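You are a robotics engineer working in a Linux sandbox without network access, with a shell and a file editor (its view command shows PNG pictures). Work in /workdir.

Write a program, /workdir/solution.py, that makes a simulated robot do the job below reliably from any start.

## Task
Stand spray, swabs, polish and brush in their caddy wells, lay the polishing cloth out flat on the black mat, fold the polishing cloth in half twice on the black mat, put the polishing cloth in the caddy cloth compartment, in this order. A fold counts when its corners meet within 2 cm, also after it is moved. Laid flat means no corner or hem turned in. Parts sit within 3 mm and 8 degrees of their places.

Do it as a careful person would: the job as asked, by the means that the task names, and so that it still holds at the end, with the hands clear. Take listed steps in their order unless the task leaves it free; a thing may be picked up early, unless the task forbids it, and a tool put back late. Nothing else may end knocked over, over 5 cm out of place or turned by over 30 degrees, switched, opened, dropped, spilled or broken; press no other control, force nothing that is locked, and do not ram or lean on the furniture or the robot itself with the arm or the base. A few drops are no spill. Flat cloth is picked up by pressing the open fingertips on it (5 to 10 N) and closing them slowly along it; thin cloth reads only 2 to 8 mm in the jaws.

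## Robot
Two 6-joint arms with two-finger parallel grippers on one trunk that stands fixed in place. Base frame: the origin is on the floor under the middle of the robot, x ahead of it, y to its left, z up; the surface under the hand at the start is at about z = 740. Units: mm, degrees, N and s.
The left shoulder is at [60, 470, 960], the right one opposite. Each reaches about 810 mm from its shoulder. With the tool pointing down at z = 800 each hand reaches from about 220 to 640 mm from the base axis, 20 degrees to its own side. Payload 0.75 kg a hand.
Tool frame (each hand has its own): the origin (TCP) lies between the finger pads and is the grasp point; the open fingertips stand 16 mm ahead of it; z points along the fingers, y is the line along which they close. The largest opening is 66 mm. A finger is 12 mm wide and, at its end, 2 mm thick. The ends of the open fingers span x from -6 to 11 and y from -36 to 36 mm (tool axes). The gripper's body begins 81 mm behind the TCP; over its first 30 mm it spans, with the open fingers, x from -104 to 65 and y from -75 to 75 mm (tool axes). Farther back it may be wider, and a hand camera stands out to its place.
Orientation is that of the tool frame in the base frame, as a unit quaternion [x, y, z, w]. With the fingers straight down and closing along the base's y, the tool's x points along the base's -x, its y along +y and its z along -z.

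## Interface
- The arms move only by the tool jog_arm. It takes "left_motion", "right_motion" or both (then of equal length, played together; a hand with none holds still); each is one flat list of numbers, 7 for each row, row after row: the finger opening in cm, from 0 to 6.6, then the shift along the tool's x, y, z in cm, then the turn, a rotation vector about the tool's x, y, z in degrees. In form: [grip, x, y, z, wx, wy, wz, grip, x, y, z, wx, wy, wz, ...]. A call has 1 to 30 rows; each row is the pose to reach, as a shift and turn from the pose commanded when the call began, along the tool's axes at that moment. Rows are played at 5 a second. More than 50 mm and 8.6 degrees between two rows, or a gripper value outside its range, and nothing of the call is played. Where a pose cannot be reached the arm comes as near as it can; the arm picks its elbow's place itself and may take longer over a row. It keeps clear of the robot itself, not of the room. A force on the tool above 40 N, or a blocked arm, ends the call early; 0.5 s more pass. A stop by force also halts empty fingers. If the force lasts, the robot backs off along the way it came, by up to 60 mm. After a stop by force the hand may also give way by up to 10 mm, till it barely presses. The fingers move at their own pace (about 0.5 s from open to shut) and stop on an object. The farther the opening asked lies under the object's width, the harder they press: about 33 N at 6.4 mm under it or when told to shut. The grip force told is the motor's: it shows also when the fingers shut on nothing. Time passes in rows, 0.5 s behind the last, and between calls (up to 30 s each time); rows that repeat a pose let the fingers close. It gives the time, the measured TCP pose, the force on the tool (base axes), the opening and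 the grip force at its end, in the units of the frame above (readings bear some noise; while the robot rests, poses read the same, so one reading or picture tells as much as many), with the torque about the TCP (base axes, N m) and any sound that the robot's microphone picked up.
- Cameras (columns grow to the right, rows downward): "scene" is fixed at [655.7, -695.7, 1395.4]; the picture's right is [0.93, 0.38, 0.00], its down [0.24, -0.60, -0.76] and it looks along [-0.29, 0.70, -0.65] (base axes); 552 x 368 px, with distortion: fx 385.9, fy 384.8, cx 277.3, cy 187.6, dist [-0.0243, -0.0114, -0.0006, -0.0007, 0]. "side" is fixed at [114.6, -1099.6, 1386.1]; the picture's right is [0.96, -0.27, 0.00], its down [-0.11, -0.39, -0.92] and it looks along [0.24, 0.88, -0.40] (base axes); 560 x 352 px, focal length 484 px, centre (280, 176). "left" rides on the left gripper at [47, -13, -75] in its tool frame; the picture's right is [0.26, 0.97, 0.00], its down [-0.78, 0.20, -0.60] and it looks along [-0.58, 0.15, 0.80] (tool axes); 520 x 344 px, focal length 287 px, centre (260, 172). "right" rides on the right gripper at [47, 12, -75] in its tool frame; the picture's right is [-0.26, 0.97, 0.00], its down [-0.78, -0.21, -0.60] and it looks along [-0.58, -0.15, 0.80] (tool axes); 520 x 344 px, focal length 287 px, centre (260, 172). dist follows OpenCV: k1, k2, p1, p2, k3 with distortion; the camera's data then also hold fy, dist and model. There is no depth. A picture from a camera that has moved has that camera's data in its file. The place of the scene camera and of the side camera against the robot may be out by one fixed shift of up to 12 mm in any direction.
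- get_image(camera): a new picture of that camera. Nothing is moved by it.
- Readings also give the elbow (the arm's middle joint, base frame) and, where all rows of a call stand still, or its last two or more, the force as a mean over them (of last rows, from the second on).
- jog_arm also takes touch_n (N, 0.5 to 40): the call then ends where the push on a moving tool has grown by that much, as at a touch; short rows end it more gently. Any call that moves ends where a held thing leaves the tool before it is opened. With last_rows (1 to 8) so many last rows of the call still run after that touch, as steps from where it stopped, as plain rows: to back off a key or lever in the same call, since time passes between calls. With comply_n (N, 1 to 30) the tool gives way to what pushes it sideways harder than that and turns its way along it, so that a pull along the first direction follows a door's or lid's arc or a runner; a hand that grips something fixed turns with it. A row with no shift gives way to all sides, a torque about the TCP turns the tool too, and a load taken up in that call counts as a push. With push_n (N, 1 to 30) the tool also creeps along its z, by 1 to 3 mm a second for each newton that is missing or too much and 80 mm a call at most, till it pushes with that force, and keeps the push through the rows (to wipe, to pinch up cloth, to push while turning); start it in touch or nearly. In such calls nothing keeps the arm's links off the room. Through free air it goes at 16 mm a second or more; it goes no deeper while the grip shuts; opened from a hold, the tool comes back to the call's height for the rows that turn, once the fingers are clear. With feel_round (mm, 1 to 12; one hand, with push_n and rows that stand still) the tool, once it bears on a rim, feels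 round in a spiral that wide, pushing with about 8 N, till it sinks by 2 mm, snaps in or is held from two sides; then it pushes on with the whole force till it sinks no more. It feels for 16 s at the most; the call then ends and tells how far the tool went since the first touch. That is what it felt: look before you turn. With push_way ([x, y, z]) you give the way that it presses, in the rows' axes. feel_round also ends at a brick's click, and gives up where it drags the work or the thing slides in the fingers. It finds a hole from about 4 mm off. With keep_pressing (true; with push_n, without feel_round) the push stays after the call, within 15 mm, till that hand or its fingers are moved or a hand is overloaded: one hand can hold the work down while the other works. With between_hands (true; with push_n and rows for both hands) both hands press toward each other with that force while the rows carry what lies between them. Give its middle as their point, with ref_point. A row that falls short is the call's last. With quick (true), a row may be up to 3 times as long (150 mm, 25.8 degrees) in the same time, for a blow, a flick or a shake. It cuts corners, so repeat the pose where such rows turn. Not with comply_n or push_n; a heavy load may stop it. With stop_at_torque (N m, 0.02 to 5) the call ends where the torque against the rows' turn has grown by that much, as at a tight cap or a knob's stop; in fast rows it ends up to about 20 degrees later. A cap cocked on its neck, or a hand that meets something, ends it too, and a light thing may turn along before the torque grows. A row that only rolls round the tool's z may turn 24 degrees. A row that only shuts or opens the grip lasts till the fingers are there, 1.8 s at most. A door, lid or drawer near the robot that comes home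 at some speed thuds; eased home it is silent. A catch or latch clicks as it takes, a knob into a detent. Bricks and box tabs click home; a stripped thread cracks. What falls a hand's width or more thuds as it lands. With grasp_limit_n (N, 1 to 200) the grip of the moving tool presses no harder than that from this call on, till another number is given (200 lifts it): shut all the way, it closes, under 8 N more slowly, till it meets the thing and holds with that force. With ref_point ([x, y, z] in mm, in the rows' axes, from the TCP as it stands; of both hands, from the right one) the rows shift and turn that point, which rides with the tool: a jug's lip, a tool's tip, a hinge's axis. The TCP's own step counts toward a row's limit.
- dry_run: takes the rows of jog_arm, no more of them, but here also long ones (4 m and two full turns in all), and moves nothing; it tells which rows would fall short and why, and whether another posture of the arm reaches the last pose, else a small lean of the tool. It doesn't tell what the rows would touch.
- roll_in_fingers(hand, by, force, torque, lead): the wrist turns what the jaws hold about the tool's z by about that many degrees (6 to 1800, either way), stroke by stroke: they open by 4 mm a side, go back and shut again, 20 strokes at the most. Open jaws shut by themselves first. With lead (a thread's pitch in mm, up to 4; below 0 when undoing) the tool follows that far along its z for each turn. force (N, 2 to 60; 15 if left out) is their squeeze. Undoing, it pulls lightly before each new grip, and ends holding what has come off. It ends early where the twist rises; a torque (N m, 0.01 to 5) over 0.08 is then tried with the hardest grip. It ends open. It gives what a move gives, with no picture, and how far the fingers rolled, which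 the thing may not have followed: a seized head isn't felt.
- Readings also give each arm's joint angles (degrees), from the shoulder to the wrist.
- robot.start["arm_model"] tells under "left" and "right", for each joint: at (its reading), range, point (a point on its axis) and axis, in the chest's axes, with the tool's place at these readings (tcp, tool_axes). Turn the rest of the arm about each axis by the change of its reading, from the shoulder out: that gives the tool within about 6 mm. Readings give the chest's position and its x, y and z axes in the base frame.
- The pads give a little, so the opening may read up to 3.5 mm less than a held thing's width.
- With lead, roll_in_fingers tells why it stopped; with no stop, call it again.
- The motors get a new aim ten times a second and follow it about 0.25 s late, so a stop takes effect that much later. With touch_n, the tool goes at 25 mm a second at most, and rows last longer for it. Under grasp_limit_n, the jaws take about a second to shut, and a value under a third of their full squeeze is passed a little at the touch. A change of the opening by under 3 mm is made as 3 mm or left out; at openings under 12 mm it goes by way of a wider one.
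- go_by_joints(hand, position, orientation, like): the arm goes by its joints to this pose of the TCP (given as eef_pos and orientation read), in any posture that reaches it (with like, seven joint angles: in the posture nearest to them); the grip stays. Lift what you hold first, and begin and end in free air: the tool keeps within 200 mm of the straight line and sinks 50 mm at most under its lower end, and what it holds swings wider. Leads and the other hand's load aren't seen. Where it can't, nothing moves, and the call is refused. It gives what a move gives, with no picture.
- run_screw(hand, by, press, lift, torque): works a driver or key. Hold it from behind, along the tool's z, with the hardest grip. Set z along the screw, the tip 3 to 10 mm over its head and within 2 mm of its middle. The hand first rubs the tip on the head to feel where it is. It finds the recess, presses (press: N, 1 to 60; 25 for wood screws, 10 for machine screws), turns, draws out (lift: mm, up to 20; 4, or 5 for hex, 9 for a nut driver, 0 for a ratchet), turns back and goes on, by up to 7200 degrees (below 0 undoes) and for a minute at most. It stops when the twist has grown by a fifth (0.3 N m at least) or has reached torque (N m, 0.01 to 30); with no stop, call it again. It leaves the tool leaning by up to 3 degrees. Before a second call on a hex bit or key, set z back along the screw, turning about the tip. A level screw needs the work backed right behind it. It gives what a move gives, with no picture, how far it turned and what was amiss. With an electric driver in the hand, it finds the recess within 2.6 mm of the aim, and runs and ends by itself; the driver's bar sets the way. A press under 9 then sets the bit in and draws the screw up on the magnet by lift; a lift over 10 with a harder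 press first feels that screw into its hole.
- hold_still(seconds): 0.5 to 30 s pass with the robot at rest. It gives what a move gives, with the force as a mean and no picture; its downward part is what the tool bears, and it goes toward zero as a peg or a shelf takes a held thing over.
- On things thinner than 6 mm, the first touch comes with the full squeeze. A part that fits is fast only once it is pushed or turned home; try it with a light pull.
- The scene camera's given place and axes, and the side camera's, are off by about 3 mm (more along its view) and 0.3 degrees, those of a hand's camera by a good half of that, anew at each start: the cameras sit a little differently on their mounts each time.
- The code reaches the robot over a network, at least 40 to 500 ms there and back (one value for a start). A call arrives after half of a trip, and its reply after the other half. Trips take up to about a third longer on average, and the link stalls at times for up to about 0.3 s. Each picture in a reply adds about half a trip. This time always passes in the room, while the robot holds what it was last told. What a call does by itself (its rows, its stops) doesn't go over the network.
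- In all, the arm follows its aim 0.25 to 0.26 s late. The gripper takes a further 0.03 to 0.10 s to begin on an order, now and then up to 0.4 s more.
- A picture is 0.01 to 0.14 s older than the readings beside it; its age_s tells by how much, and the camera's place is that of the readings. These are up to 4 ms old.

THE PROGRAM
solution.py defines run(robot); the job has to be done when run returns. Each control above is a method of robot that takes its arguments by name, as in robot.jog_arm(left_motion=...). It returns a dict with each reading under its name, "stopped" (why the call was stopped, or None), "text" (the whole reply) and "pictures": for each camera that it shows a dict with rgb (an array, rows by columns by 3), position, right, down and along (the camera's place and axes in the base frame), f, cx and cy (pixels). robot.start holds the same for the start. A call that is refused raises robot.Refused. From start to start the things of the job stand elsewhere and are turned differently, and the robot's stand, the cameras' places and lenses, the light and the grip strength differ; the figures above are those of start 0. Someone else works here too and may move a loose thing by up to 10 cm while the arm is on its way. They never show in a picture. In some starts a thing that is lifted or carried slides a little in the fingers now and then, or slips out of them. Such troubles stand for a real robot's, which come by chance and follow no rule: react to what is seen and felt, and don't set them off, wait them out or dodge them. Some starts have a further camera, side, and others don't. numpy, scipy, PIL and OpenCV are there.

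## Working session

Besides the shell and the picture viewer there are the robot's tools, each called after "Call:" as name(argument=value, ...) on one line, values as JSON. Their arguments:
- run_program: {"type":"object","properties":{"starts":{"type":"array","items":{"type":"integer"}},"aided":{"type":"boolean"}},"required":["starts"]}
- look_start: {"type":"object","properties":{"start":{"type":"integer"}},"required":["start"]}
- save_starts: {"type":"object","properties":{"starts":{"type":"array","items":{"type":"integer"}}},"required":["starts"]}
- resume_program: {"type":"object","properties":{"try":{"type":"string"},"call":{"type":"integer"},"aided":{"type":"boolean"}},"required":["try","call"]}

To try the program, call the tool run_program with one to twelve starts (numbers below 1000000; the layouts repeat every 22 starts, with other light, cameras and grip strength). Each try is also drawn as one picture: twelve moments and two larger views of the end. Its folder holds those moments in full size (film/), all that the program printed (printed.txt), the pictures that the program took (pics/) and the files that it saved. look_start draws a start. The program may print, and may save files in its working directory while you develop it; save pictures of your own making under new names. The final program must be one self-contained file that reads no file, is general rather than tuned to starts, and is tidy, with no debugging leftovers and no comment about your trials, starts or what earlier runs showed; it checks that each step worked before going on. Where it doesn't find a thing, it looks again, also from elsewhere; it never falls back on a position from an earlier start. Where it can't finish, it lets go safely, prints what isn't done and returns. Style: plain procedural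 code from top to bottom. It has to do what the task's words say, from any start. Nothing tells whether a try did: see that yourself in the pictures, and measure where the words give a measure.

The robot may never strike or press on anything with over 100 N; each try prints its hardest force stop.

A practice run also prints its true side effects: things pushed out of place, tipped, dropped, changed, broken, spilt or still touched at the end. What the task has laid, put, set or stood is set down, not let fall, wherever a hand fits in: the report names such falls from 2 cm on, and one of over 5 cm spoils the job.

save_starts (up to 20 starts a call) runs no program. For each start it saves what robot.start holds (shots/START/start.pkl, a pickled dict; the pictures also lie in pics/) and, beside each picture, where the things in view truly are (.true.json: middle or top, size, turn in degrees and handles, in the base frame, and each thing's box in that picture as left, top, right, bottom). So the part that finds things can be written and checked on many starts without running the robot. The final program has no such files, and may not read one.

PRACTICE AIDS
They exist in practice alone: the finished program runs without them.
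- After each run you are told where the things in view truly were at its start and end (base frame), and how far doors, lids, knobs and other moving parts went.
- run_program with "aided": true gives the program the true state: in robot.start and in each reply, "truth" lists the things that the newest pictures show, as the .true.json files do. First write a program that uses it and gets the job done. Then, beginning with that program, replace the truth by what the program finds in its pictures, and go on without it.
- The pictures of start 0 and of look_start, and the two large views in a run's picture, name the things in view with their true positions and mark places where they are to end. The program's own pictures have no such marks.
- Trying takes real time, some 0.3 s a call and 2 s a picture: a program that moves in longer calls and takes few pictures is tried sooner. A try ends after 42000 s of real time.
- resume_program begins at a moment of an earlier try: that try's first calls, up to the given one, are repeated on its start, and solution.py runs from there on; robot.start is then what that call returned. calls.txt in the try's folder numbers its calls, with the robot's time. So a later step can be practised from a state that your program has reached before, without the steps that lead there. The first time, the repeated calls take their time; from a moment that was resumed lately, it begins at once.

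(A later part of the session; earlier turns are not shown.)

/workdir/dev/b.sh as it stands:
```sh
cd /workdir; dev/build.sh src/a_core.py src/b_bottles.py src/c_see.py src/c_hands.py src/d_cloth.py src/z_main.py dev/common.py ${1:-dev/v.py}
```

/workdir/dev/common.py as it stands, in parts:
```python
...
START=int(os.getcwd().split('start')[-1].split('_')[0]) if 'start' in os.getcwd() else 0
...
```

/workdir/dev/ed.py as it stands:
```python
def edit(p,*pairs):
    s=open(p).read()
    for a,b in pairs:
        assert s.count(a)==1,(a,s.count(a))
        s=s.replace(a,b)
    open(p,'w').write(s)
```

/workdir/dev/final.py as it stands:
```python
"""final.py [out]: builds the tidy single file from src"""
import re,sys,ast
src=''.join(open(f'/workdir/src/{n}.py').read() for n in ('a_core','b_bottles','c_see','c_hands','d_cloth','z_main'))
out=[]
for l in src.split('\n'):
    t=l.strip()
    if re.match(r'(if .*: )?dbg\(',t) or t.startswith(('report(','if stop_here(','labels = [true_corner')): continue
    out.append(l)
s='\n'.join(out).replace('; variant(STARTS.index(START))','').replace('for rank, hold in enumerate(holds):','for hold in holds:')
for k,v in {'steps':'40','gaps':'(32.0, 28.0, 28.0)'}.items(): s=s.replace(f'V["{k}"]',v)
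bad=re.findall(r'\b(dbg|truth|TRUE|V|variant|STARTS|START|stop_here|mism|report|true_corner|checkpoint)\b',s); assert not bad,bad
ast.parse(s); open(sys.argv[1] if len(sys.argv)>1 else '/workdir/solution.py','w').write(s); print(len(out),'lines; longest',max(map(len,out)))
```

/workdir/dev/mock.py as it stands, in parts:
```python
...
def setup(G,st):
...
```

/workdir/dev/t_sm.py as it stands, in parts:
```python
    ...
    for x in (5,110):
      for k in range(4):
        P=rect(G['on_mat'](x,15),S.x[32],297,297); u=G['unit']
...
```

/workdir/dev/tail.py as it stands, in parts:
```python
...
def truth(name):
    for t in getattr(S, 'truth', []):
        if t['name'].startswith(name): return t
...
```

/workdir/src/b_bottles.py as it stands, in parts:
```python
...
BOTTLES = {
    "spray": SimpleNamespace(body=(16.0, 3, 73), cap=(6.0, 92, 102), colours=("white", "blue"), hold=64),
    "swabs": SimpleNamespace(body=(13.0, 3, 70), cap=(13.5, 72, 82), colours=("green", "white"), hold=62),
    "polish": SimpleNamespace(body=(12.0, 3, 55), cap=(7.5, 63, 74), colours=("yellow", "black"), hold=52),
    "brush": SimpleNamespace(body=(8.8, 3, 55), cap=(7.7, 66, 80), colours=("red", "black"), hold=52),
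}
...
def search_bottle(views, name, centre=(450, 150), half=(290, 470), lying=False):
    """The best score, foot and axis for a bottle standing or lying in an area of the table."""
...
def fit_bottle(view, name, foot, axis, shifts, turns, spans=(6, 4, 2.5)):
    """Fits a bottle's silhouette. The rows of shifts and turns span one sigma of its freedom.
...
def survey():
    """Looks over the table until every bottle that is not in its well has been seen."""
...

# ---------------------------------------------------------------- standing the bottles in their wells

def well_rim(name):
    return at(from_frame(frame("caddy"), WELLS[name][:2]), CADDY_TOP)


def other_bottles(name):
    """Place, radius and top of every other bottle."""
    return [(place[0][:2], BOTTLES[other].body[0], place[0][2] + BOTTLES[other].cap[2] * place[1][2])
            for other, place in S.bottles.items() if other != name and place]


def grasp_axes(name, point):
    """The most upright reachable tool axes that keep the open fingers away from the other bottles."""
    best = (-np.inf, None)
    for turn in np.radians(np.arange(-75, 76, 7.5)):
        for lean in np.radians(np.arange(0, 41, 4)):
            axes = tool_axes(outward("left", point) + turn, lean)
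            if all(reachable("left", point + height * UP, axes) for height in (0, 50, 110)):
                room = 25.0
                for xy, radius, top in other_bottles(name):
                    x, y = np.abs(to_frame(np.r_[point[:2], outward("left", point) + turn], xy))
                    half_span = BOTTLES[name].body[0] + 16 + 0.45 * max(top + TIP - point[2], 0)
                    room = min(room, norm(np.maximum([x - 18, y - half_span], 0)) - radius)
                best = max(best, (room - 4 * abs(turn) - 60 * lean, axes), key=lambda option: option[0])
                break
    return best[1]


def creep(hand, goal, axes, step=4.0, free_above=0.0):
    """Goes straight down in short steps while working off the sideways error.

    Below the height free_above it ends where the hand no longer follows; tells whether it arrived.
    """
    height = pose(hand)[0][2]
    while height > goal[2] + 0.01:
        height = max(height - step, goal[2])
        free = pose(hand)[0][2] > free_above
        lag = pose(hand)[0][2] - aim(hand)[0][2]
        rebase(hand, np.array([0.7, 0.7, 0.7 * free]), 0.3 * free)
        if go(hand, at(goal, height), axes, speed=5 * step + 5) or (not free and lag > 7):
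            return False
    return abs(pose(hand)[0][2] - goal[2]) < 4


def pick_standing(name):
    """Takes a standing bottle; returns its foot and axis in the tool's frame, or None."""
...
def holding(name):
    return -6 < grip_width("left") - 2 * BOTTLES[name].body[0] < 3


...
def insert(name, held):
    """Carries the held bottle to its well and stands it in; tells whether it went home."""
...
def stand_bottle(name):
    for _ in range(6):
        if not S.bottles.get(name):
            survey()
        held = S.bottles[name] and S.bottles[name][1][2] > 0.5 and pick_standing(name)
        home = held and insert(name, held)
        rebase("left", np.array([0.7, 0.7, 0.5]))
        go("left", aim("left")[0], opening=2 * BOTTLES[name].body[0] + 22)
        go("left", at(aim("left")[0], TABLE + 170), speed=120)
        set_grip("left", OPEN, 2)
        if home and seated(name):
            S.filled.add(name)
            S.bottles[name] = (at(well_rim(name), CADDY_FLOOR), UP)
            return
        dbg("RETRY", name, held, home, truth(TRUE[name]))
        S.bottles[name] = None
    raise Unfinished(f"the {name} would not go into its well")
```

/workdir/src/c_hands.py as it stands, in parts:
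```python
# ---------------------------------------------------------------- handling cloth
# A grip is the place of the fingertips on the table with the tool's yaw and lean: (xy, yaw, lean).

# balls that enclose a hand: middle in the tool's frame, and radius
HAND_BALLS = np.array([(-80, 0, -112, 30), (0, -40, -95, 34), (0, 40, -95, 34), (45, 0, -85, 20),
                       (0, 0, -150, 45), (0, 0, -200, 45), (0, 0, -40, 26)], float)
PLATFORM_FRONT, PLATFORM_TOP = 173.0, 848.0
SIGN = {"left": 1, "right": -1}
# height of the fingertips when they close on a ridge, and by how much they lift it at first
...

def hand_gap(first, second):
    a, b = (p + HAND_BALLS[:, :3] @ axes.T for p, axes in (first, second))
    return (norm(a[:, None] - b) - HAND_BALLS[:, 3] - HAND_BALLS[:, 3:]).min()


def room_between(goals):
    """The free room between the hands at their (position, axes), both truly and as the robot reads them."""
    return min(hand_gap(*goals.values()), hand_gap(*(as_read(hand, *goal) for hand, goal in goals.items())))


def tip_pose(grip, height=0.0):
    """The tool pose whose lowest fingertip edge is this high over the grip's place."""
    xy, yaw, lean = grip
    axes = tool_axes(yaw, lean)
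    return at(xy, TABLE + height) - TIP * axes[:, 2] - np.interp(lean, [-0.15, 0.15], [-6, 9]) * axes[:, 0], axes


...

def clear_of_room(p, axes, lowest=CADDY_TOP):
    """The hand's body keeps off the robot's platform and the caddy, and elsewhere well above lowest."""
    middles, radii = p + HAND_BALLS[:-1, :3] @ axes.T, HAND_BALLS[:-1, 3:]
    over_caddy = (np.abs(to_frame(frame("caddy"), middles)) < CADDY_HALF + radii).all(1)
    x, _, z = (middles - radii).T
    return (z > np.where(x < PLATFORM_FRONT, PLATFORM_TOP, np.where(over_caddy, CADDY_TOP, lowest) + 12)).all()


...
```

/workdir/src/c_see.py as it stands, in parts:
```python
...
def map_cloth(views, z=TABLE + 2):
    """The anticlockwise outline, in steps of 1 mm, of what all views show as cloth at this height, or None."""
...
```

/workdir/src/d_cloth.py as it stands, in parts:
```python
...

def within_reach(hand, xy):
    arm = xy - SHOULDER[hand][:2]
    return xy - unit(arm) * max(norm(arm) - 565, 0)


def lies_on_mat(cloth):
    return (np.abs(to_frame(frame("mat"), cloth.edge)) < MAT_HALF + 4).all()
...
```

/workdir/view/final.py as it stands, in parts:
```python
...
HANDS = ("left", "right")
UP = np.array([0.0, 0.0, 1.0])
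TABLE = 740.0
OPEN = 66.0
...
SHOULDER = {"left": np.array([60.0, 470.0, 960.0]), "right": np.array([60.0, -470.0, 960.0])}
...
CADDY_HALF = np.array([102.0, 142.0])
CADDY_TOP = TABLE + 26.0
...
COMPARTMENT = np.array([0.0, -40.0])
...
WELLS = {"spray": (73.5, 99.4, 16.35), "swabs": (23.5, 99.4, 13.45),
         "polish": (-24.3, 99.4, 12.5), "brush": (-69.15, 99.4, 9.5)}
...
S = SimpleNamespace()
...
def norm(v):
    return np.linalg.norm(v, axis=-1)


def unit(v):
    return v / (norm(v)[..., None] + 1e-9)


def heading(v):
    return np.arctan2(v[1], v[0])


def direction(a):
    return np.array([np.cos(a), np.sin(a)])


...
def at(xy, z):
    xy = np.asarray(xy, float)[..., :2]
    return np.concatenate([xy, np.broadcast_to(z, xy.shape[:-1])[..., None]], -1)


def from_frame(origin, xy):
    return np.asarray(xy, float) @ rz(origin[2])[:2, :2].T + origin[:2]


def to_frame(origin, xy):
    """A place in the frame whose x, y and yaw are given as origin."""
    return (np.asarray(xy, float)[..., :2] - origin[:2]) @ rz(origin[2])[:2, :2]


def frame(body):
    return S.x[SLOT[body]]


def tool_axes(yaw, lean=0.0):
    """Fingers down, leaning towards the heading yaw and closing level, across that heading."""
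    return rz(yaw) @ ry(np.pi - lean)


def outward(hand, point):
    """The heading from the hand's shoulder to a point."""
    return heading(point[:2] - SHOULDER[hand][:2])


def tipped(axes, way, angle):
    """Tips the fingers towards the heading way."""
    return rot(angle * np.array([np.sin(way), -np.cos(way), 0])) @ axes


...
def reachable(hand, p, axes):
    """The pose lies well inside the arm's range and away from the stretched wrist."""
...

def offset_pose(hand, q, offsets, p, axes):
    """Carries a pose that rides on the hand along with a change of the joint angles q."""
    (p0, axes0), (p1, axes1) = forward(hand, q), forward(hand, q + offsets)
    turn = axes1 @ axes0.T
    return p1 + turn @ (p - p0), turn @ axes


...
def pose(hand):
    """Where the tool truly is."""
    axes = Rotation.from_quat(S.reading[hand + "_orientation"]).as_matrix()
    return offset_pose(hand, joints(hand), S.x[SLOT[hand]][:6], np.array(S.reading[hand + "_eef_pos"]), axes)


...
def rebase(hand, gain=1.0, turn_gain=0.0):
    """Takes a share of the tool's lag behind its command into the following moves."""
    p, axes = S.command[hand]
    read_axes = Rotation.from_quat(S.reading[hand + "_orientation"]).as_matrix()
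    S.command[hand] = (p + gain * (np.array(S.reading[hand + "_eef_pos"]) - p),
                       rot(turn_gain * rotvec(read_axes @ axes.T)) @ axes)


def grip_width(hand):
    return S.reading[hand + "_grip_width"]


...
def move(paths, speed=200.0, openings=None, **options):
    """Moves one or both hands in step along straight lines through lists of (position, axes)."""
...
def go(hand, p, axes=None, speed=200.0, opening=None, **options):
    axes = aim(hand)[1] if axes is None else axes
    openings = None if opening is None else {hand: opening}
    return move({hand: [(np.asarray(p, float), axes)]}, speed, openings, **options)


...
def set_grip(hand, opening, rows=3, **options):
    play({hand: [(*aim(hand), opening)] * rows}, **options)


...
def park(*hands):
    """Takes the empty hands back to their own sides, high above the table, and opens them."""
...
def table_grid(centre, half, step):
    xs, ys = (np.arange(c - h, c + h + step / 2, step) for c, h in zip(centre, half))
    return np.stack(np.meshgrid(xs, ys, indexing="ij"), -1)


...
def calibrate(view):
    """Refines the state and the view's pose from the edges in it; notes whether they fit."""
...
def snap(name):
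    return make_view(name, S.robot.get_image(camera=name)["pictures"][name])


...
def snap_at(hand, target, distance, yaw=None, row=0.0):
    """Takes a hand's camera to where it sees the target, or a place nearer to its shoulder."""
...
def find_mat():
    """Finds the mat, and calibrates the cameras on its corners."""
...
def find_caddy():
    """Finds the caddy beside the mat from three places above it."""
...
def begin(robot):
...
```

View /workdir/view/m.png

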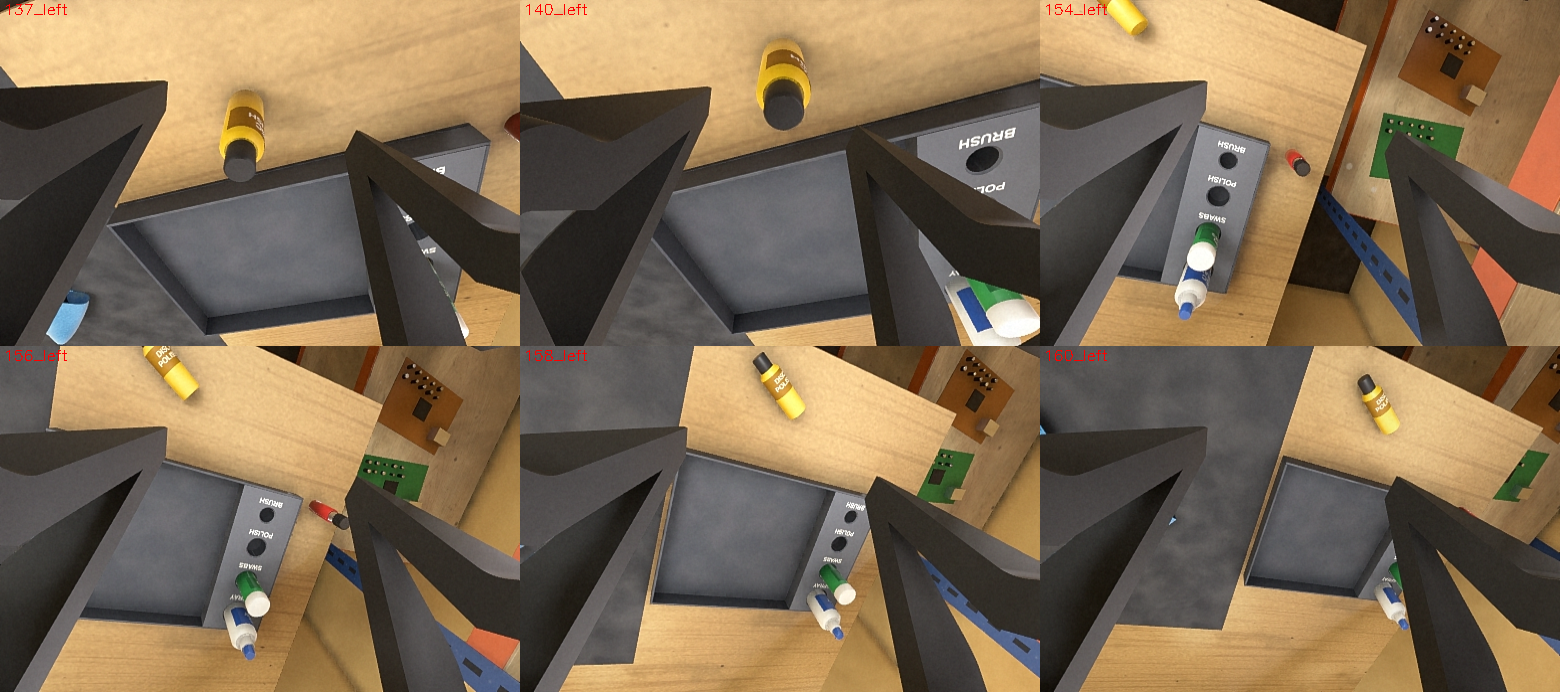

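```bash
cd /workdir && for n in a_core b_bottles c_see c_hands d_cloth z_main; do cp src/$n.py dev/bak_${n}_060.py; done; python3 - <<'E'
import sys,re; sys.path.insert(0,'dev')
from ed import edit
h=open('src/c_hands.py').read()
def cut(name):
    global h
    m=re.search(r'def %s\(.*?\n\n\n'%name,h,re.S); h=h.replace(m.group(0),''); return m.group(0)
moved=''.join(cut(n) for n in ('hand_gap','room_between','tip_pose','fingertips','clear_of_room'))
head='''# A grip is the place of the fingertips on the table with the tool's yaw and lean: (xy, yaw, lean).

# balls that enclose a hand: middle in the tool's frame, and radius
HAND_BALLS = np.array([(-80, 0, -112, 30), (0, -40, -95, 34), (0, 40, -95, 34), (45, 0, -85, 20),
                       (0, 0, -150, 45), (0, 0, -200, 45), (0, 0, -40, 26)], float)
PLATFORM_FRONT, PLATFORM_TOP = 173.0, 848.0
'''
assert head in h; h=h.replace(head,'\n'); open('src/c_hands.py','w').write(h)
open('src/a_core.py','a').write('\n\n# ---------------------------------------------------------------- the shape of the hands\n'+head+'\n\n'+moved.rstrip('\n')+'\n')
edit('src/b_bottles.py',
('''# ---------------------------------------------------------------- standing the bottles in their wells

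def well_rim(name):
    return at(from_frame(frame("caddy"), WELLS[name][:2]), CADDY_TOP)


def other_bottles(name):
    """Place, radius and top of every other bottle."""
    return [(place[0][:2], BOTTLES[other].body[0], place[0][2] + BOTTLES[other].cap[2] * place[1][2])
            for other, place in S.bottles.items() if other != name and place]
''','''def other_bottles(name):
    """Place, radius and top of every other bottle."""
    return [(place[0][:2], BOTTLES[other].body[0], place[0][2] + BOTTLES[other].cap[2] * place[1][2])
            for other, place in S.bottles.items() if other != name and place]


# ---------------------------------------------------------------- righting a fallen bottle

# how far the fingers lean towards a lying bottle's foot, so that they lean about as far once it stands
SLANT = 0.8


def free_places(name):
    """Places in front of the caddy and on the mat, those with the most room round them first."""
    places = from_frame(frame("mat"), table_grid((-130, 200), (60, 220), 20).reshape(-1, 2))
    room = (np.abs(to_frame(frame("caddy"), places)) - CADDY_HALF).max(1)
    cloth = map_cloth([snap("scene")])
    for xy in [xy for xy, _, _ in other_bottles(name)] + ([cloth.middle, *cloth.edge[::10]] if cloth else []):
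        room = np.minimum(room, norm(places - xy))
    return places[np.argsort(-room)[:(room > 55).sum()]]


def hand_fits(name, p, axes):
    """The left hand can go down to a pose, clear of the room, the caddy's walls and the other bottles."""
    jaws = to_frame(frame("caddy"), p + np.outer([-1, 1], (BOTTLES[name].body[0] + 16) * axes[:, 1]))
    middles, radii = p + HAND_BALLS[:, :3] @ axes.T, HAND_BALLS[:, 3]
    return (((np.abs(jaws) > CADDY_HALF + 4).any(1).all() or (np.abs(jaws - COMPARTMENT) < 95).all())
            and all((norm(middles - at(xy, np.minimum(middles[:, 2], top))) > radii + radius + 6).all()
                    for xy, radius, top in other_bottles(name))
            and clear_of_room(p, axes, TABLE) and all(reachable("left", at(p, z), axes) for z in (p[2], TABLE + 170)))


def plan_righting(name):
    """The poses in which to take a lying bottle and to set it down, if there are any.

    It is set upright where there is room to take it on the slant, and otherwise laid down where there is such room.
    """
    foot, axis = S.bottles[name]
    xy, to_foot = (foot + (BOTTLES[name].body[2] / 2 + 4) * axis)[:2], heading(-axis)
    ends = [(place, outward("left", place) + turn)
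            for place, turn in product(free_places(name), sorted(np.arange(-3, 3, 0.25), key=abs))]
    p, axes = tip_pose((xy, to_foot, SLANT))
    for place, yaw in ends if hand_fits(name, p, axes) else []:
        upright = tool_axes(yaw, SLANT - np.pi / 2)
        stand = at(place, TABLE) + upright @ axes.T @ (p - foot), upright
        if hand_fits(name, *stand):
            return [(p, axes), stand]
    for flip in (0, np.pi):
        take = tip_pose((xy, to_foot + flip, 0.0))
        for place, yaw in ends if hand_fits(name, *take) else []:
            poses = [tip_pose((place, yaw + turn, lean)) for turn, lean in ((flip, 0.0), (-0.2, SLANT), (0.2, SLANT))]
            if all(hand_fits(name, *goal) for goal in poses):
                return [take, poses[0]]
    return []


def right_bottle(name):
    """Takes one step towards standing a fallen bottle on the table again."""
    foot, axis = S.bottles[name]
    view = calibrate(snap_at("left", foot + 35 * axis, 250, row=0.2))
    score, *found = search_bottle([view], name, foot[:2], (130, 130), lying=True)
    if score < 0.25:
        return
    foot, axis, quality = fit_bottle(view, name, *found, 3 * np.eye(3)[:2], [0.1 * UP])
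    S.bottles[name] = (foot, axis) if quality > 0.4 else found
    dbg("TRY lying", name, foot + axis * BOTTLES[name].cap[2] / 2, np.degrees(heading(axis)), score, quality, truth(TRUE[name]))
    wide = 2 * BOTTLES[name].body[0] + 22
    for (p, axes), (before, after) in zip(plan_righting(name), ((wide, 0), (0, wide))):
        dbg("TRY goal", p, np.degrees([heading(axes[:, 1]) - np.pi / 2, np.arcsin(-axes[2, 0])]))
        # the wrist turns from its plain posture and back to it, so that it never meets its stops
        turns = tool_axes(outward("left", p)), tool_axes(heading(axes[:, 1]) - np.pi / 2), axes
        way = [(at(p, TABLE + 170), turned) for turned in turns]
        move({"left": way + [(p + 50 * UP, axes)]}, 130, {"left": before})
        creep("left", p - 10 * UP, axes, 6, free_above=p[2] + 32)
        dbg("TRY down", pose("left")[0] - p, S.reading["left_wrist_force"], snap("left") and "", truth(TRUE[name]))
        rebase("left", np.array([0.7, 0.7, 0.5]))
        set_grip("left", wide - 16, 2)
        set_grip("left", after, 4)
        dbg("TRY grip", grip_width("left"), snap("left") and "", truth(TRUE[name]))
        if not holding(name):
            set_grip("left", wide)
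        move({"left": way[::-1]}, 100)
        if not holding(name):
            break


# ---------------------------------------------------------------- standing the bottles in their wells

def well_rim(name):
    return at(from_frame(frame("caddy"), WELLS[name][:2]), CADDY_TOP)
'''),
('''    for _ in range(6):
        if not S.bottles.get(name):
            survey()
        held = S.bottles[name] and S.bottles[name][1][2] > 0.5 and pick_standing(name)
''','''    for _ in range(9):
        if not S.bottles.get(name):
            survey()
        if S.bottles[name] and S.bottles[name][1][2] < 0.5:
            right_bottle(name)
            S.bottles[name] = None
        held = S.bottles[name] and pick_standing(name)
'''))
E
sed -i "s/('a_core','b_bottles','c_see'/('a_core','c_see','b_bottles'/" dev/final.py; sed -i 's#src/b_bottles.py src/c_see.py#src/c_see.py src/b_bottles.py#' dev/b.sh
python3 dev/final.py view/f.py && python3 dev/names.py view/f.py; cat dev/mock.py | head -50
```

```text
2074 lines; longest 120
unused ['run']
"""offline kinematic check of solution.py: perfect arms, scripted vision"""
import pickle,json,sys,os,numpy as np
def setup(G,st):
    start=pickle.load(open(f'/workdir/shots/{st%22}/start.pkl','rb')); R=G['Rotation']
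    T={}
    for c in ('scene','left','right'):
        t=json.load(open(f'/workdir/shots/{st%22}/pics/000_{c}.true.json'))
        for a in (t if isinstance(t,list) else t['things']): T[a['name']]=a
    class M:
        Refused=Exception
        def __init__(s):
            s.start=start; s.r=dict(start,stopped=None,pictures={}); s.P={h:(np.array(start[h+'_eef_pos']),R.from_quat(start[h+'_orientation']).as_matrix()) for h in G['HANDS']}; s.n=0; s.q={}; s.seen=set()
        def jog_arm(s,**kw):
            s.n+=1; rows={h:np.reshape(kw[h+'_motion'],(-1,7)) for h in s.P if h+'_motion' in kw}; P0=dict(s.P); warn=set()
            for i in range(len(next(iter(rows.values())))):
                for h in rows:
                    r=rows[h][i]; p,a=P0[h]; p,a=p+a@r[1:4]*10,a@G['rot'](np.radians(r[4:]))
                    if np.linalg.norm(p-s.P[h][0])>50 or np.linalg.norm(G['rotvec'](a@s.P[h][1].T))>0.15: warn.add('step '+h)
                    s.P[h]=(p,a); q=np.degrees(G['inverse'](h,p,a)); d=np.linalg.norm(p-200*a[:,2]-G['SHOULDER'][h])
                    if (p-200*a[:,2])[0]<218 and abs((p-200*a[:,2])[1])<300 and (p-200*a[:,2])[2]<1045: warn.add('trunk '+h)
                    if d>600 or q[1]>69 or not 4<q[4]<125 or abs(q[5])>172 or (h in s.q and np.abs(q-s.q[h]).max()>40): warn.add(f'{h} d{d//20*20} q{(q//20*20).astype(int)}')
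                    s.q[h]=q; qq=q*[-1,1,1,-1,1,-1] if h=='left' else q
                    s.r.update({h+'_eef_pos':list(p),h+'_orientation':list(R.from_matrix(a).as_quat()),h+'_joint angles':[qq[0],qq[1],0,*qq[2:]],h+'_grip_width':max(r[0]*10,3.5)})
                if G['hand_gap'](*s.P.values())<19: warn.add('hands close %d'%(G['hand_gap'](*s.P.values())//2*2))
            s.r['time_s']+=0.2*(i+1)+0.5
            if warn and not warn<=s.seen: s.seen|=warn; print('  call',s.n,sorted(warn)[:3],[f.lineno for f in __import__('traceback').extract_stack()[:-1] if f.filename=='sol'])
            return dict(s.r)
        def hold_still(s,**kw): return dict(s.r)
    return M(),T
```

```bash
cd /workdir && python3 - <<'E'
import sys; sys.path.insert(0,'dev')
from ed import edit
edit('src/b_bottles.py',('''        move({"left": way + [(p + 50 * UP, axes)]}, 130, {"left": before})
        creep("left", p - 10 * UP, axes, 6, free_above=p[2] + 32)
''','''        if not move({"left": way + [(p + 50 * UP, axes)]}, 130, {"left": before}):
            creep("left", p - 10 * UP, axes, 6, free_above=p[2] + 32)
'''))
E
python3 dev/final.py view/f.py; cat > dev/t_right.py <<'E'
exec(open('dev/mock.py').read())
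import time,collections
rng=np.random.default_rng(1); C=collections.Counter(); tmax=0
N={'spray':'spray bottle','swabs':'swab tube','polish':'polish bottle','brush':'lens brush'}
for st in range(22):
    G={}; exec(compile(open('view/f.py').read(),'sol','exec'),G); m,T=setup(G,st); S=G['S']; G['begin'](m); at=G['at']; UP=G['UP']
    t=T['black mat']; S.x[30:33]=[*t['top'][:2],np.radians(t['yaw']+90)]; S.x[33:36]=[*G['from_frame'](S.x[30:33],(0,345)),S.x[32]]
    cl=G['map_cloth']([G['make_view']('scene',m.start['pictures']['scene'])]); G['map_cloth']=lambda v:cl; G['snap']=lambda n:None; G['calibrate']=lambda v:v
    G['park']('left','right')
    if not all(v in T for v in N.values()): continue
    S.bottles={n:(at(T[v]['centre'],740.),UP) for n,v in N.items()}
    plan=G['plan_righting']; got=[]
    G['plan_righting']=lambda n:(got.append(plan(n)),got[-1])[1]; G['holding']=lambda n:S.opening['left']<1
    G['search_bottle']=lambda v,n,*a,**k:(1,*S.bottles[n]); G['fit_bottle']=lambda v,n,*a:(*S.bottles[n],1)
    for n in N:
        home=S.bottles[n][0]
        for k in range(3):
            ax=at(G['direction'](rng.uniform(0,6.3)),0); r=G['BOTTLES'][n].body[0]; S.bottles[n]=(home+20*ax+r*UP,ax); res=[]; first=S.bottles[n]
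            for _ in range(3):
                t0=time.time(); G['right_bottle'](n); tmax=max(tmax,time.time()-t0); P=got[-1]
                if not P: res.append('none'); print(st,n,res,G['to_frame'](S.x[33:36],first[0]).round(),np.degrees(G['heading'](ax)).round()); break
                (p,a),(q,b)=P; f,x=S.bottles[n]; S.bottles[n]=(q+b@a.T@(f-p),b@a.T@x)
                if S.bottles[n][1][2]>.5: res.append('up'); assert abs(S.bottles[n][0][2]-740)<.1 and S.bottles[n][1][2]>.9999; res+=['nograsp']*(G['grasp_axes'](n,S.bottles[n][0]+60*UP) is None); break
                res.append('laid')
            C[tuple(res)]+=1
        S.bottles[n]=(at(G['well_rim'](n),744.),UP)
print(C,tmax)
E
timeout 550 python3 dev/t_right.py 2>&1 | cut -c1-170 > view/right.txt; grep -v call view/right.txt | tail -60; grep -c call view/right.txt; grep call view/right.txt | head -30
```

```text
2074 lines; longest 120
  File "/workdir/dev/t_right.py", line 20, in <module>
    t0=time.time(); G['right_bottle'](n); tmax=max(tmax,time.time()-t0); P=got[-1]
                    ~~~~~~~~~~~~~~~~~^^^
  File "sol", line 1006, in right_bottle
  File "/workdir/dev/t_right.py", line 13, in <lambda>
    G['plan_righting']=lambda n:(got.append(plan(n)),got[-1])[1]; G['holding']=lambda n:S.opening['left']<1
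                                            ~~~~^^^
  File "sol", line 982, in plan_righting
  File "sol", line 967, in hand_fits
  File "sol", line 967, in <genexpr>
  File "sol", line 96, in at
    return _broadcast_to(array, shape, subok=subok, readonly=True)
    raise ValueError('cannot broadcast a non-scalar to a scalar array')
ValueError: cannot broadcast a non-scalar to a scalar array
1
Traceback (most recent call last):
```

```bash
cd /workdir && python3 - <<'E'
import sys; sys.path.insert(0,'dev')
from ed import edit
edit('src/b_bottles.py',('norm(middles - at(xy, np.minimum(middles[:, 2], top)))','norm(middles - np.clip(middles, at(xy, TABLE), at(xy, top)))'))
E
python3 dev/final.py view/f.py; timeout 550 python3 dev/t_right.py 2>&1 | cut -c1-170 > view/right.txt; grep -v " call" view/right.txt | tail -60; grep -c call view/right.txt; grep call view/right.txt | head -30
```

```text
2074 lines; longest 120
6 polish ['none'] [-220.  141.] -122.0
7 spray ['none'] [-112. -176.] 23.0
7 polish ['none'] [-165.   79.] 64.0
7 polish ['none'] [-190.   72.] 143.0
8 swabs ['none'] [-143.   -6.] -98.0
8 swabs ['none'] [-160.   21.] 156.0
8 polish ['none'] [-118.  -63.] -47.0
8 polish ['none'] [-124.  -68.] -68.0
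9 spray ['none'] [-138. -132.] -0.0
9 swabs ['none'] [-187.   15.] 26.0
9 swabs ['none'] [-207.   25.] 93.0
10 spray ['none'] [ -36. -212.] -57.0
10 spray ['none'] [ -49. -216.] -98.0
10 brush ['none'] [-73. 169.] -152.0
11 spray ['none'] [-146. -113.] -74.0
11 swabs ['none'] [-162.  142.] -86.0
11 swabs ['none'] [-180.  150.] -145.0
11 polish ['none'] [-141.   43.] 28.0
12 spray ['none'] [-176.   37.] -77.0
12 swabs ['none'] [-103. -347.] -83.0
12 swabs ['none'] [-127. -334.] -170.0
12 swabs ['none'] [ -98. -311.] 54.0
12 polish ['none'] [-177.  -63.] 145.0
12 polish ['none'] [-167.  -54.] 107.0
12 brush ['none'] [-140.  -15.] -54.0
12 brush ['none'] [-141.   16.] 45.0
13 swabs ['none'] [-194.  116.] -56.0
13 swabs ['none'] [-220.  146.] 141.0
13 polish ['none'] [-214.   33.] -110.0
13 polish ['none'] [-227.   49.] -172.0
14 spray ['none'] [ -28. -181.] 73.0
14 spray ['none'] [ -13. -201.] -3.0
14 spray ['none'] [ -30. -220.] -86.0
14 polish ['none'] [-137.  -25.] 6.0
15 spray ['none'] [-177.  -37.] 160.0
15 spray ['none'] [-153.  -25.] 76.0
15 swabs ['none'] [-131. -271.] -33.0
15 swabs ['none'] [-128. -258.] 6.0
16 spray ['none'] [-171.  -40.] 131.0
16 spray ['none'] [-139.  -53.] 10.0
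16 polish ['none'] [-186.   29.] -157.0
16 brush ['none'] [-232.   31.] 140.0
16 brush ['none'] [-234.    5.] -142.0
17 spray ['none'] [-152.  139.] -49.0
17 swabs ['none'] [-203.  -80.] 104.0
17 swabs ['none'] [-198.  -79.] 91.0
17 polish ['none'] [ -85. -221.] -12.0
18 swabs ['none'] [-160.  -38.] 57.0
19 swabs ['none'] [  -9. -199.] -14.0
19 polish ['none'] [-137.   -9.] -16.0
19 brush ['none'] [-77. 160.] -55.0
19 brush ['none'] [-70. 170.] -21.0
20 spray ['none'] [-156. -120.] 34.0
20 swabs ['none'] [-89. 163.] -144.0
21 swabs ['none'] [ -39. -263.] 139.0
21 swabs ['none'] [  -3. -272.] 7.0
21 swabs ['none'] [  -6. -264.] 30.0
21 brush ['none'] [-128.   20.] -41.0
21 brush ['none'] [-124.   36.] 8.0
Counter({('laid', 'up'): 149, ('none',): 85, ('up',): 29, ('laid', 'laid', 'laid'): 1}) 0.5089614391326904
38
  call 52 ['left d600.0 q[ -80   60    0    0  100 -100]', 'left d600.0 q[ -80   60    0    0  100 -120]', 'left d600.0 q[ -80   60    0  -20  100 -120]'] [1010, 242, 218
  call 53 ['left d600.0 q[ -80   40   20  -20   80 -120]'] [1010, 242, 218]
  call 67 ['left d600.0 q[ -80   40   20  -20   80 -120]', 'left d600.0 q[ -80   60    0    0  100 -100]', 'left d600.0 q[ -80   60    0    0  100 -120]'] [1017, 242, 218
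  call 49 ['left d600.0 q[ -80   60    0    0  100 -100]', 'left d600.0 q[ -80   60    0    0  100 -120]', 'left d600.0 q[-80  60   0   0 100 -20]'] [1010, 242, 218]
  call 109 ['left d600.0 q[ -80   60    0    0  100 -100]', 'left d600.0 q[ -80   60    0    0  100 -120]', 'left d600.0 q[-80  60   0   0 100 -20]'] [1010, 242, 218]
  call 123 ['left d600.0 q[ -80   60    0    0  100 -100]', 'left d600.0 q[ -80   60    0    0  100 -120]', 'left d600.0 q[-80  60   0   0 100 -20]'] [1017, 242, 218]
  call 169 ['left d600.0 q[ -80   60    0    0  100 -100]', 'left d600.0 q[ -80   60    0    0  100 -120]', 'left d600.0 q[-80  60   0   0 100   0]'] [1010, 242, 218]
  call 324 ['left d600.0 q[ -80   60    0  -20  100 -100]', 'left d600.0 q[ -80   60    0  -20  100 -120]', 'left d600.0 q[-80  60   0 -20 100   0]'] [1010, 242, 218]
  call 51 ['left d600.0 q[-80  60   0 -20 100 -20]', 'left d620.0 q[-80  60   0 -20 100 -20]', 'left d640.0 q[-80  60   0 -20 100   0]'] [1010, 242, 218]
  call 52 ['left d600.0 q[-80  60   0   0  80 160]', 'left d620.0 q[-80  60   0   0  80 160]', 'left d640.0 q[-80  60   0 -20 100 120]'] [1010, 242, 218]
  call 66 ['left d600.0 q[-80  60   0   0  80 160]', 'left d620.0 q[-80  60   0   0  80 160]', 'left d640.0 q[-80  60   0   0 100  80]'] [1017, 242, 218]
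  call 68 ['left d600.0 q[-60  60   0 -20 100 -20]', 'left d620.0 q[-80  60   0 -20 100 -20]'] [999, 555, 270, 242, 218]
  call 120 ['left d600.0 q[ -80   60    0    0  100 -100]', 'left d600.0 q[ -80   60    0    0  100 -120]', 'left d600.0 q[-80  60   0   0 100   0]'] [1010, 242, 218]
  call 153 ['left d600.0 q[ -80   60    0  -20  100 -100]', 'left d600.0 q[ -80   60    0  -20  100 -120]', 'left d600.0 q[-80  60   0 -20 100   0]'] [1010, 242, 218]
  call 48 ['left d600.0 q[ -80   40   20  -20   80 -100]', 'left d600.0 q[ -80   40   20  -20   80 -120]', 'left d600.0 q[-80  40  20 -20  80 -20]'] [1010, 242, 218]
  call 62 ['left d600.0 q[ -80   40   20    0   80 -100]', 'left d600.0 q[ -80   40   20    0   80 -120]', 'left d600.0 q[ -80   40   20  -20   80 -100]'] [1017, 242, 218
  call 122 ['left d600.0 q[ -80   40   20    0   80 -100]', 'left d600.0 q[ -80   40   20    0   80 -120]', 'left d600.0 q[ -80   40   20  -20   80 -100]'] [1017, 242, 21
  call 233 ['left d600.0 q[ -80   40   20    0   80 -100]', 'left d600.0 q[-80  40  20   0  80   0]', 'left d600.0 q[-80  40  20   0  80 -20]'] [1010, 242, 218]
  call 493 ['left d600.0 q[ -80   40   20    0   80 -100]', 'left d600.0 q[ -80   40   20  -20   80 -100]', 'left d600.0 q[-80  40  20   0  80 -20]'] [1017, 242, 218]
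  call 17 ['left d600.0 q[ -80   60    0  -20  100 -140]', 'left d600.0 q[-80  40  20 -20  80 -20]', 'left d600.0 q[-80  60   0 -20 100 -20]'] [1010, 242, 218]
  call 32 ['left d600.0 q[ -80   60    0  -20  100 -140]', 'left d620.0 q[ -80   60    0    0  100 -100]', 'left d620.0 q[ -80   60    0    0  100 -120]'] [1017, 242, 218
  call 51 ['left d600.0 q[ -80   60    0  -20   80 -140]', 'left d600.0 q[-80  60   0 -20 100 -20]', 'left d620.0 q[ -80   60    0  -20   80 -140]'] [1010, 242, 218]
  call 66 ['left d600.0 q[ -80   60    0  -20   80 -140]', 'left d620.0 q[ -80   60    0  -20   80 -140]', 'left d640.0 q[ -80   60    0    0  100 -140]'] [1017, 242, 218
  call 114 ['left d600.0 q[ -80   60    0  -20   80 -140]', 'left d600.0 q[-80  60   0   0 100 -20]', 'left d620.0 q[ -80   60    0  -20   80 -140]'] [1010, 242, 218]
  call 365 ['left d600.0 q[ -80   60    0  -20   80 -140]', 'left d600.0 q[-80  40  20   0  80 -20]', 'left d620.0 q[ -80   60    0  -20   80 -140]'] [1010, 242, 218]
  call 428 ['left d600.0 q[ -80   60    0  -20   80 -140]', 'left d600.0 q[-80  40  20 -20  80 -20]', 'left d620.0 q[ -80   60    0  -20   80 -140]'] [1010, 242, 218]
  call 49 ['left d600.0 q[ -60   60    0  -20   80 -140]', 'left d600.0 q[-60  60   0   0 100 -20]', 'left d620.0 q[ -60   60    0  -20   80 -140]'] [1010, 242, 218]
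  call 50 ['left d600.0 q[ -60   40   20  -40   80 -140]'] [1010, 242, 218]
  call 64 ['left d600.0 q[ -60   40   20  -40   80 -140]', 'left d600.0 q[ -60   60    0  -20   80 -140]', 'left d620.0 q[ -60   60    0  -20   80 -140]'] [1017, 242, 218
  call 66 ['left d620.0 q[-60  60   0 -20 100 -20]'] [999, 555, 270, 242, 218]
```

```bash
cd /workdir && python3 - <<'E'
import sys; sys.path.insert(0,'dev')
from ed import edit
edit('src/b_bottles.py',('''    places = from_frame(frame("mat"), table_grid((-130, 200), (60, 220), 20).reshape(-1, 2))
''','''    places = from_frame(frame("mat"), table_grid((-75, 240), (120, 220), 20).reshape(-1, 2))
    places = places[np.abs(norm(places - SHOULDER["left"][:2]) - 400) < 165]
'''),('(room > 55)','(room > 40)'),
('''    for flip in (0, np.pi):
        take = tip_pose((xy, to_foot + flip, 0.0))
        for place, yaw in ends if hand_fits(name, *take) else []:
            poses = [tip_pose((place, yaw + turn, lean)) for turn, lean in ((flip, 0.0), (-0.2, SLANT), (0.2, SLANT))]
            if all(hand_fits(name, *goal) for goal in poses):
                return [take, poses[0]]
''','''    for lean, flip in product((0.0, 0.25, -0.25, 0.5, -0.5), (0, np.pi)):
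        take = tip_pose((xy, to_foot + flip, lean))
        for place, yaw in ends if hand_fits(name, *take) else []:
            grips = (place, yaw + flip, lean), (place, yaw - 0.15, SLANT), (place, yaw + 0.15, SLANT)
            if all(hand_fits(name, *tip_pose(grip)) for grip in grips):
                return [take, tip_pose(grips[0])]
'''))
edit('dev/t_right.py',("            for _ in range(3):\n                t0","""            pts=first[0]+np.linspace(0,G['BOTTLES'][n].cap[2],8)[:,None]*ax
            if (np.abs(G['to_frame'](S.x[33:36],pts))<G['CADDY_HALF']+r).all(1).any() or any(G['norm'](pts[:,:2]-xy).min()<r+q for xy,q,_ in G['other_bottles'](n)) or G['to_frame'](S.x[30:33],pts[3])[0]<-245: continue
            for _ in range(3):
                t0"""),("np.degrees(G['heading'](ax)).round()); break","np.degrees(G['heading'](ax)).round(),len(G['free_places'](n)),[int(G['hand_fits'](n,*G['tip_pose']((S.bottles[n][0][:2]+35*S.bottles[n][1][:2],G['heading'](S.bottles[n][1])+f,0.)))) for f in (0,np.pi)],G['norm'](pts[3,:2]-[60,470]).round(),cl and round(cl.share,2)); break"),("for k in range(3)","for k in range(4)"))
E
python3 dev/final.py view/f.py; timeout 550 python3 dev/t_right.py 2>&1 | cut -c1-170 > view/right.txt; grep -v " call" view/right.txt | tail -60; grep -c call view/right.txt; grep call view/right.txt | grep -v d6[024]0| head
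```

```text
2075 lines; longest 120
0 polish ['none'] [-178.  153.] 10.0 90 [0, 0] 301.0 0.33
0 brush ['none'] [-135.  115.] -75.0 92 [0, 0] 336.0 0.33
3 swabs ['none'] [-140.  161.] -70.0 81 [0, 0] 270.0 0.4
6 swabs ['none'] [-131. -295.] -124.0 66 [0, 0] 613.0 0.38
6 swabs ['none'] [-133. -293.] -132.0 66 [0, 0] 606.0 0.38
7 spray ['none'] [-131. -165.] 93.0 65 [0, 0] 436.0 0.35
12 swabs ['none'] [-128. -328.] 172.0 54 [0, 0] 611.0 0.29
12 swabs ['none'] [ -96. -312.] 46.0 54 [0, 0] 627.0 0.29
15 spray ['none'] [-171.  -29.] 130.0 48 [0, 0] 302.0 0.36
21 swabs ['none'] [ -15. -257.] 64.0 72 [0, 0] 613.0 0.33
21 swabs ['none'] [ -36. -291.] -134.0 72 [0, 0] 641.0 0.33
Counter({('laid', 'up'): 194, ('up',): 27, ('none',): 11, ('laid', 'laid', 'up'): 2}) 0.25066590309143066
25
```

```bash
cd /workdir && python3 - <<'E'
import sys; sys.path.insert(0,'dev')
from ed import edit
f='''def within_reach(hand, xy):
    arm = xy - SHOULDER[hand][:2]
    return xy - unit(arm) * max(norm(arm) - 565, 0)


'''
edit('src/d_cloth.py',(f,''))
edit('src/a_core.py',('def offset_pose(',f+'def offset_pose('))
edit('src/b_bottles.py',('way = [(at(p, TABLE + 170), turned)','way = [(at(within_reach("left", p[:2]), TABLE + 170), turned)'))
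E
python3 dev/final.py view/f.py; timeout 550 python3 dev/t_right.py 2>&1 | cut -c1-170 > view/right.txt; tail -1 view/right.txt; grep call view/right.txt | head -5
cat > dev/v2.py <<'E'
def topple(name,rng):
    if not S.bottles.get(name): survey()
    if not (S.bottles[name] and S.bottles[name][1][2]>.5 and (held:=pick_standing(name))): return
    p,axes=pose('left'); foot=p+axes@held[0]
    for _ in range(30):
        way=rng.uniform(0,6.3); a=tipped(axes,way+np.pi,0.42); g=foot+10*UP-a@held[0]
        if reachable('left',g,a) and to_frame(frame('mat'),foot[:2]+60*direction(way))[0]>-225: break
    go('left',p+12*UP); go('left',g,a); set_grip('left',56); go('left',at(g,TABLE+170)); set_grip('left',OPEN)
    snap('scene'); dbg('TRY toppled',name,truth(TRUE[name])); S.bottles[name]=None
def run(robot):
    begin(robot); rng=np.random.default_rng(START)
    park(*HANDS); find_mat(); find_caddy()
    for k,name in enumerate(BOTTLES):
        try:
            if (k+START)%4: topple(name,rng)
            stand_bottle(name)
        except Unfinished as e: dbg('TRY FAIL',e)
        if len(_LOG)>750: break
    park(*HANDS)
E
sh dev/b.sh dev/v2.py
```

```text
2075 lines; longest 120
Counter({('laid', 'up'): 194, ('up',): 27, ('none',): 11, ('laid', 'laid', 'up'): 2}) 0.2505972385406494
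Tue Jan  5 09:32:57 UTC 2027
```

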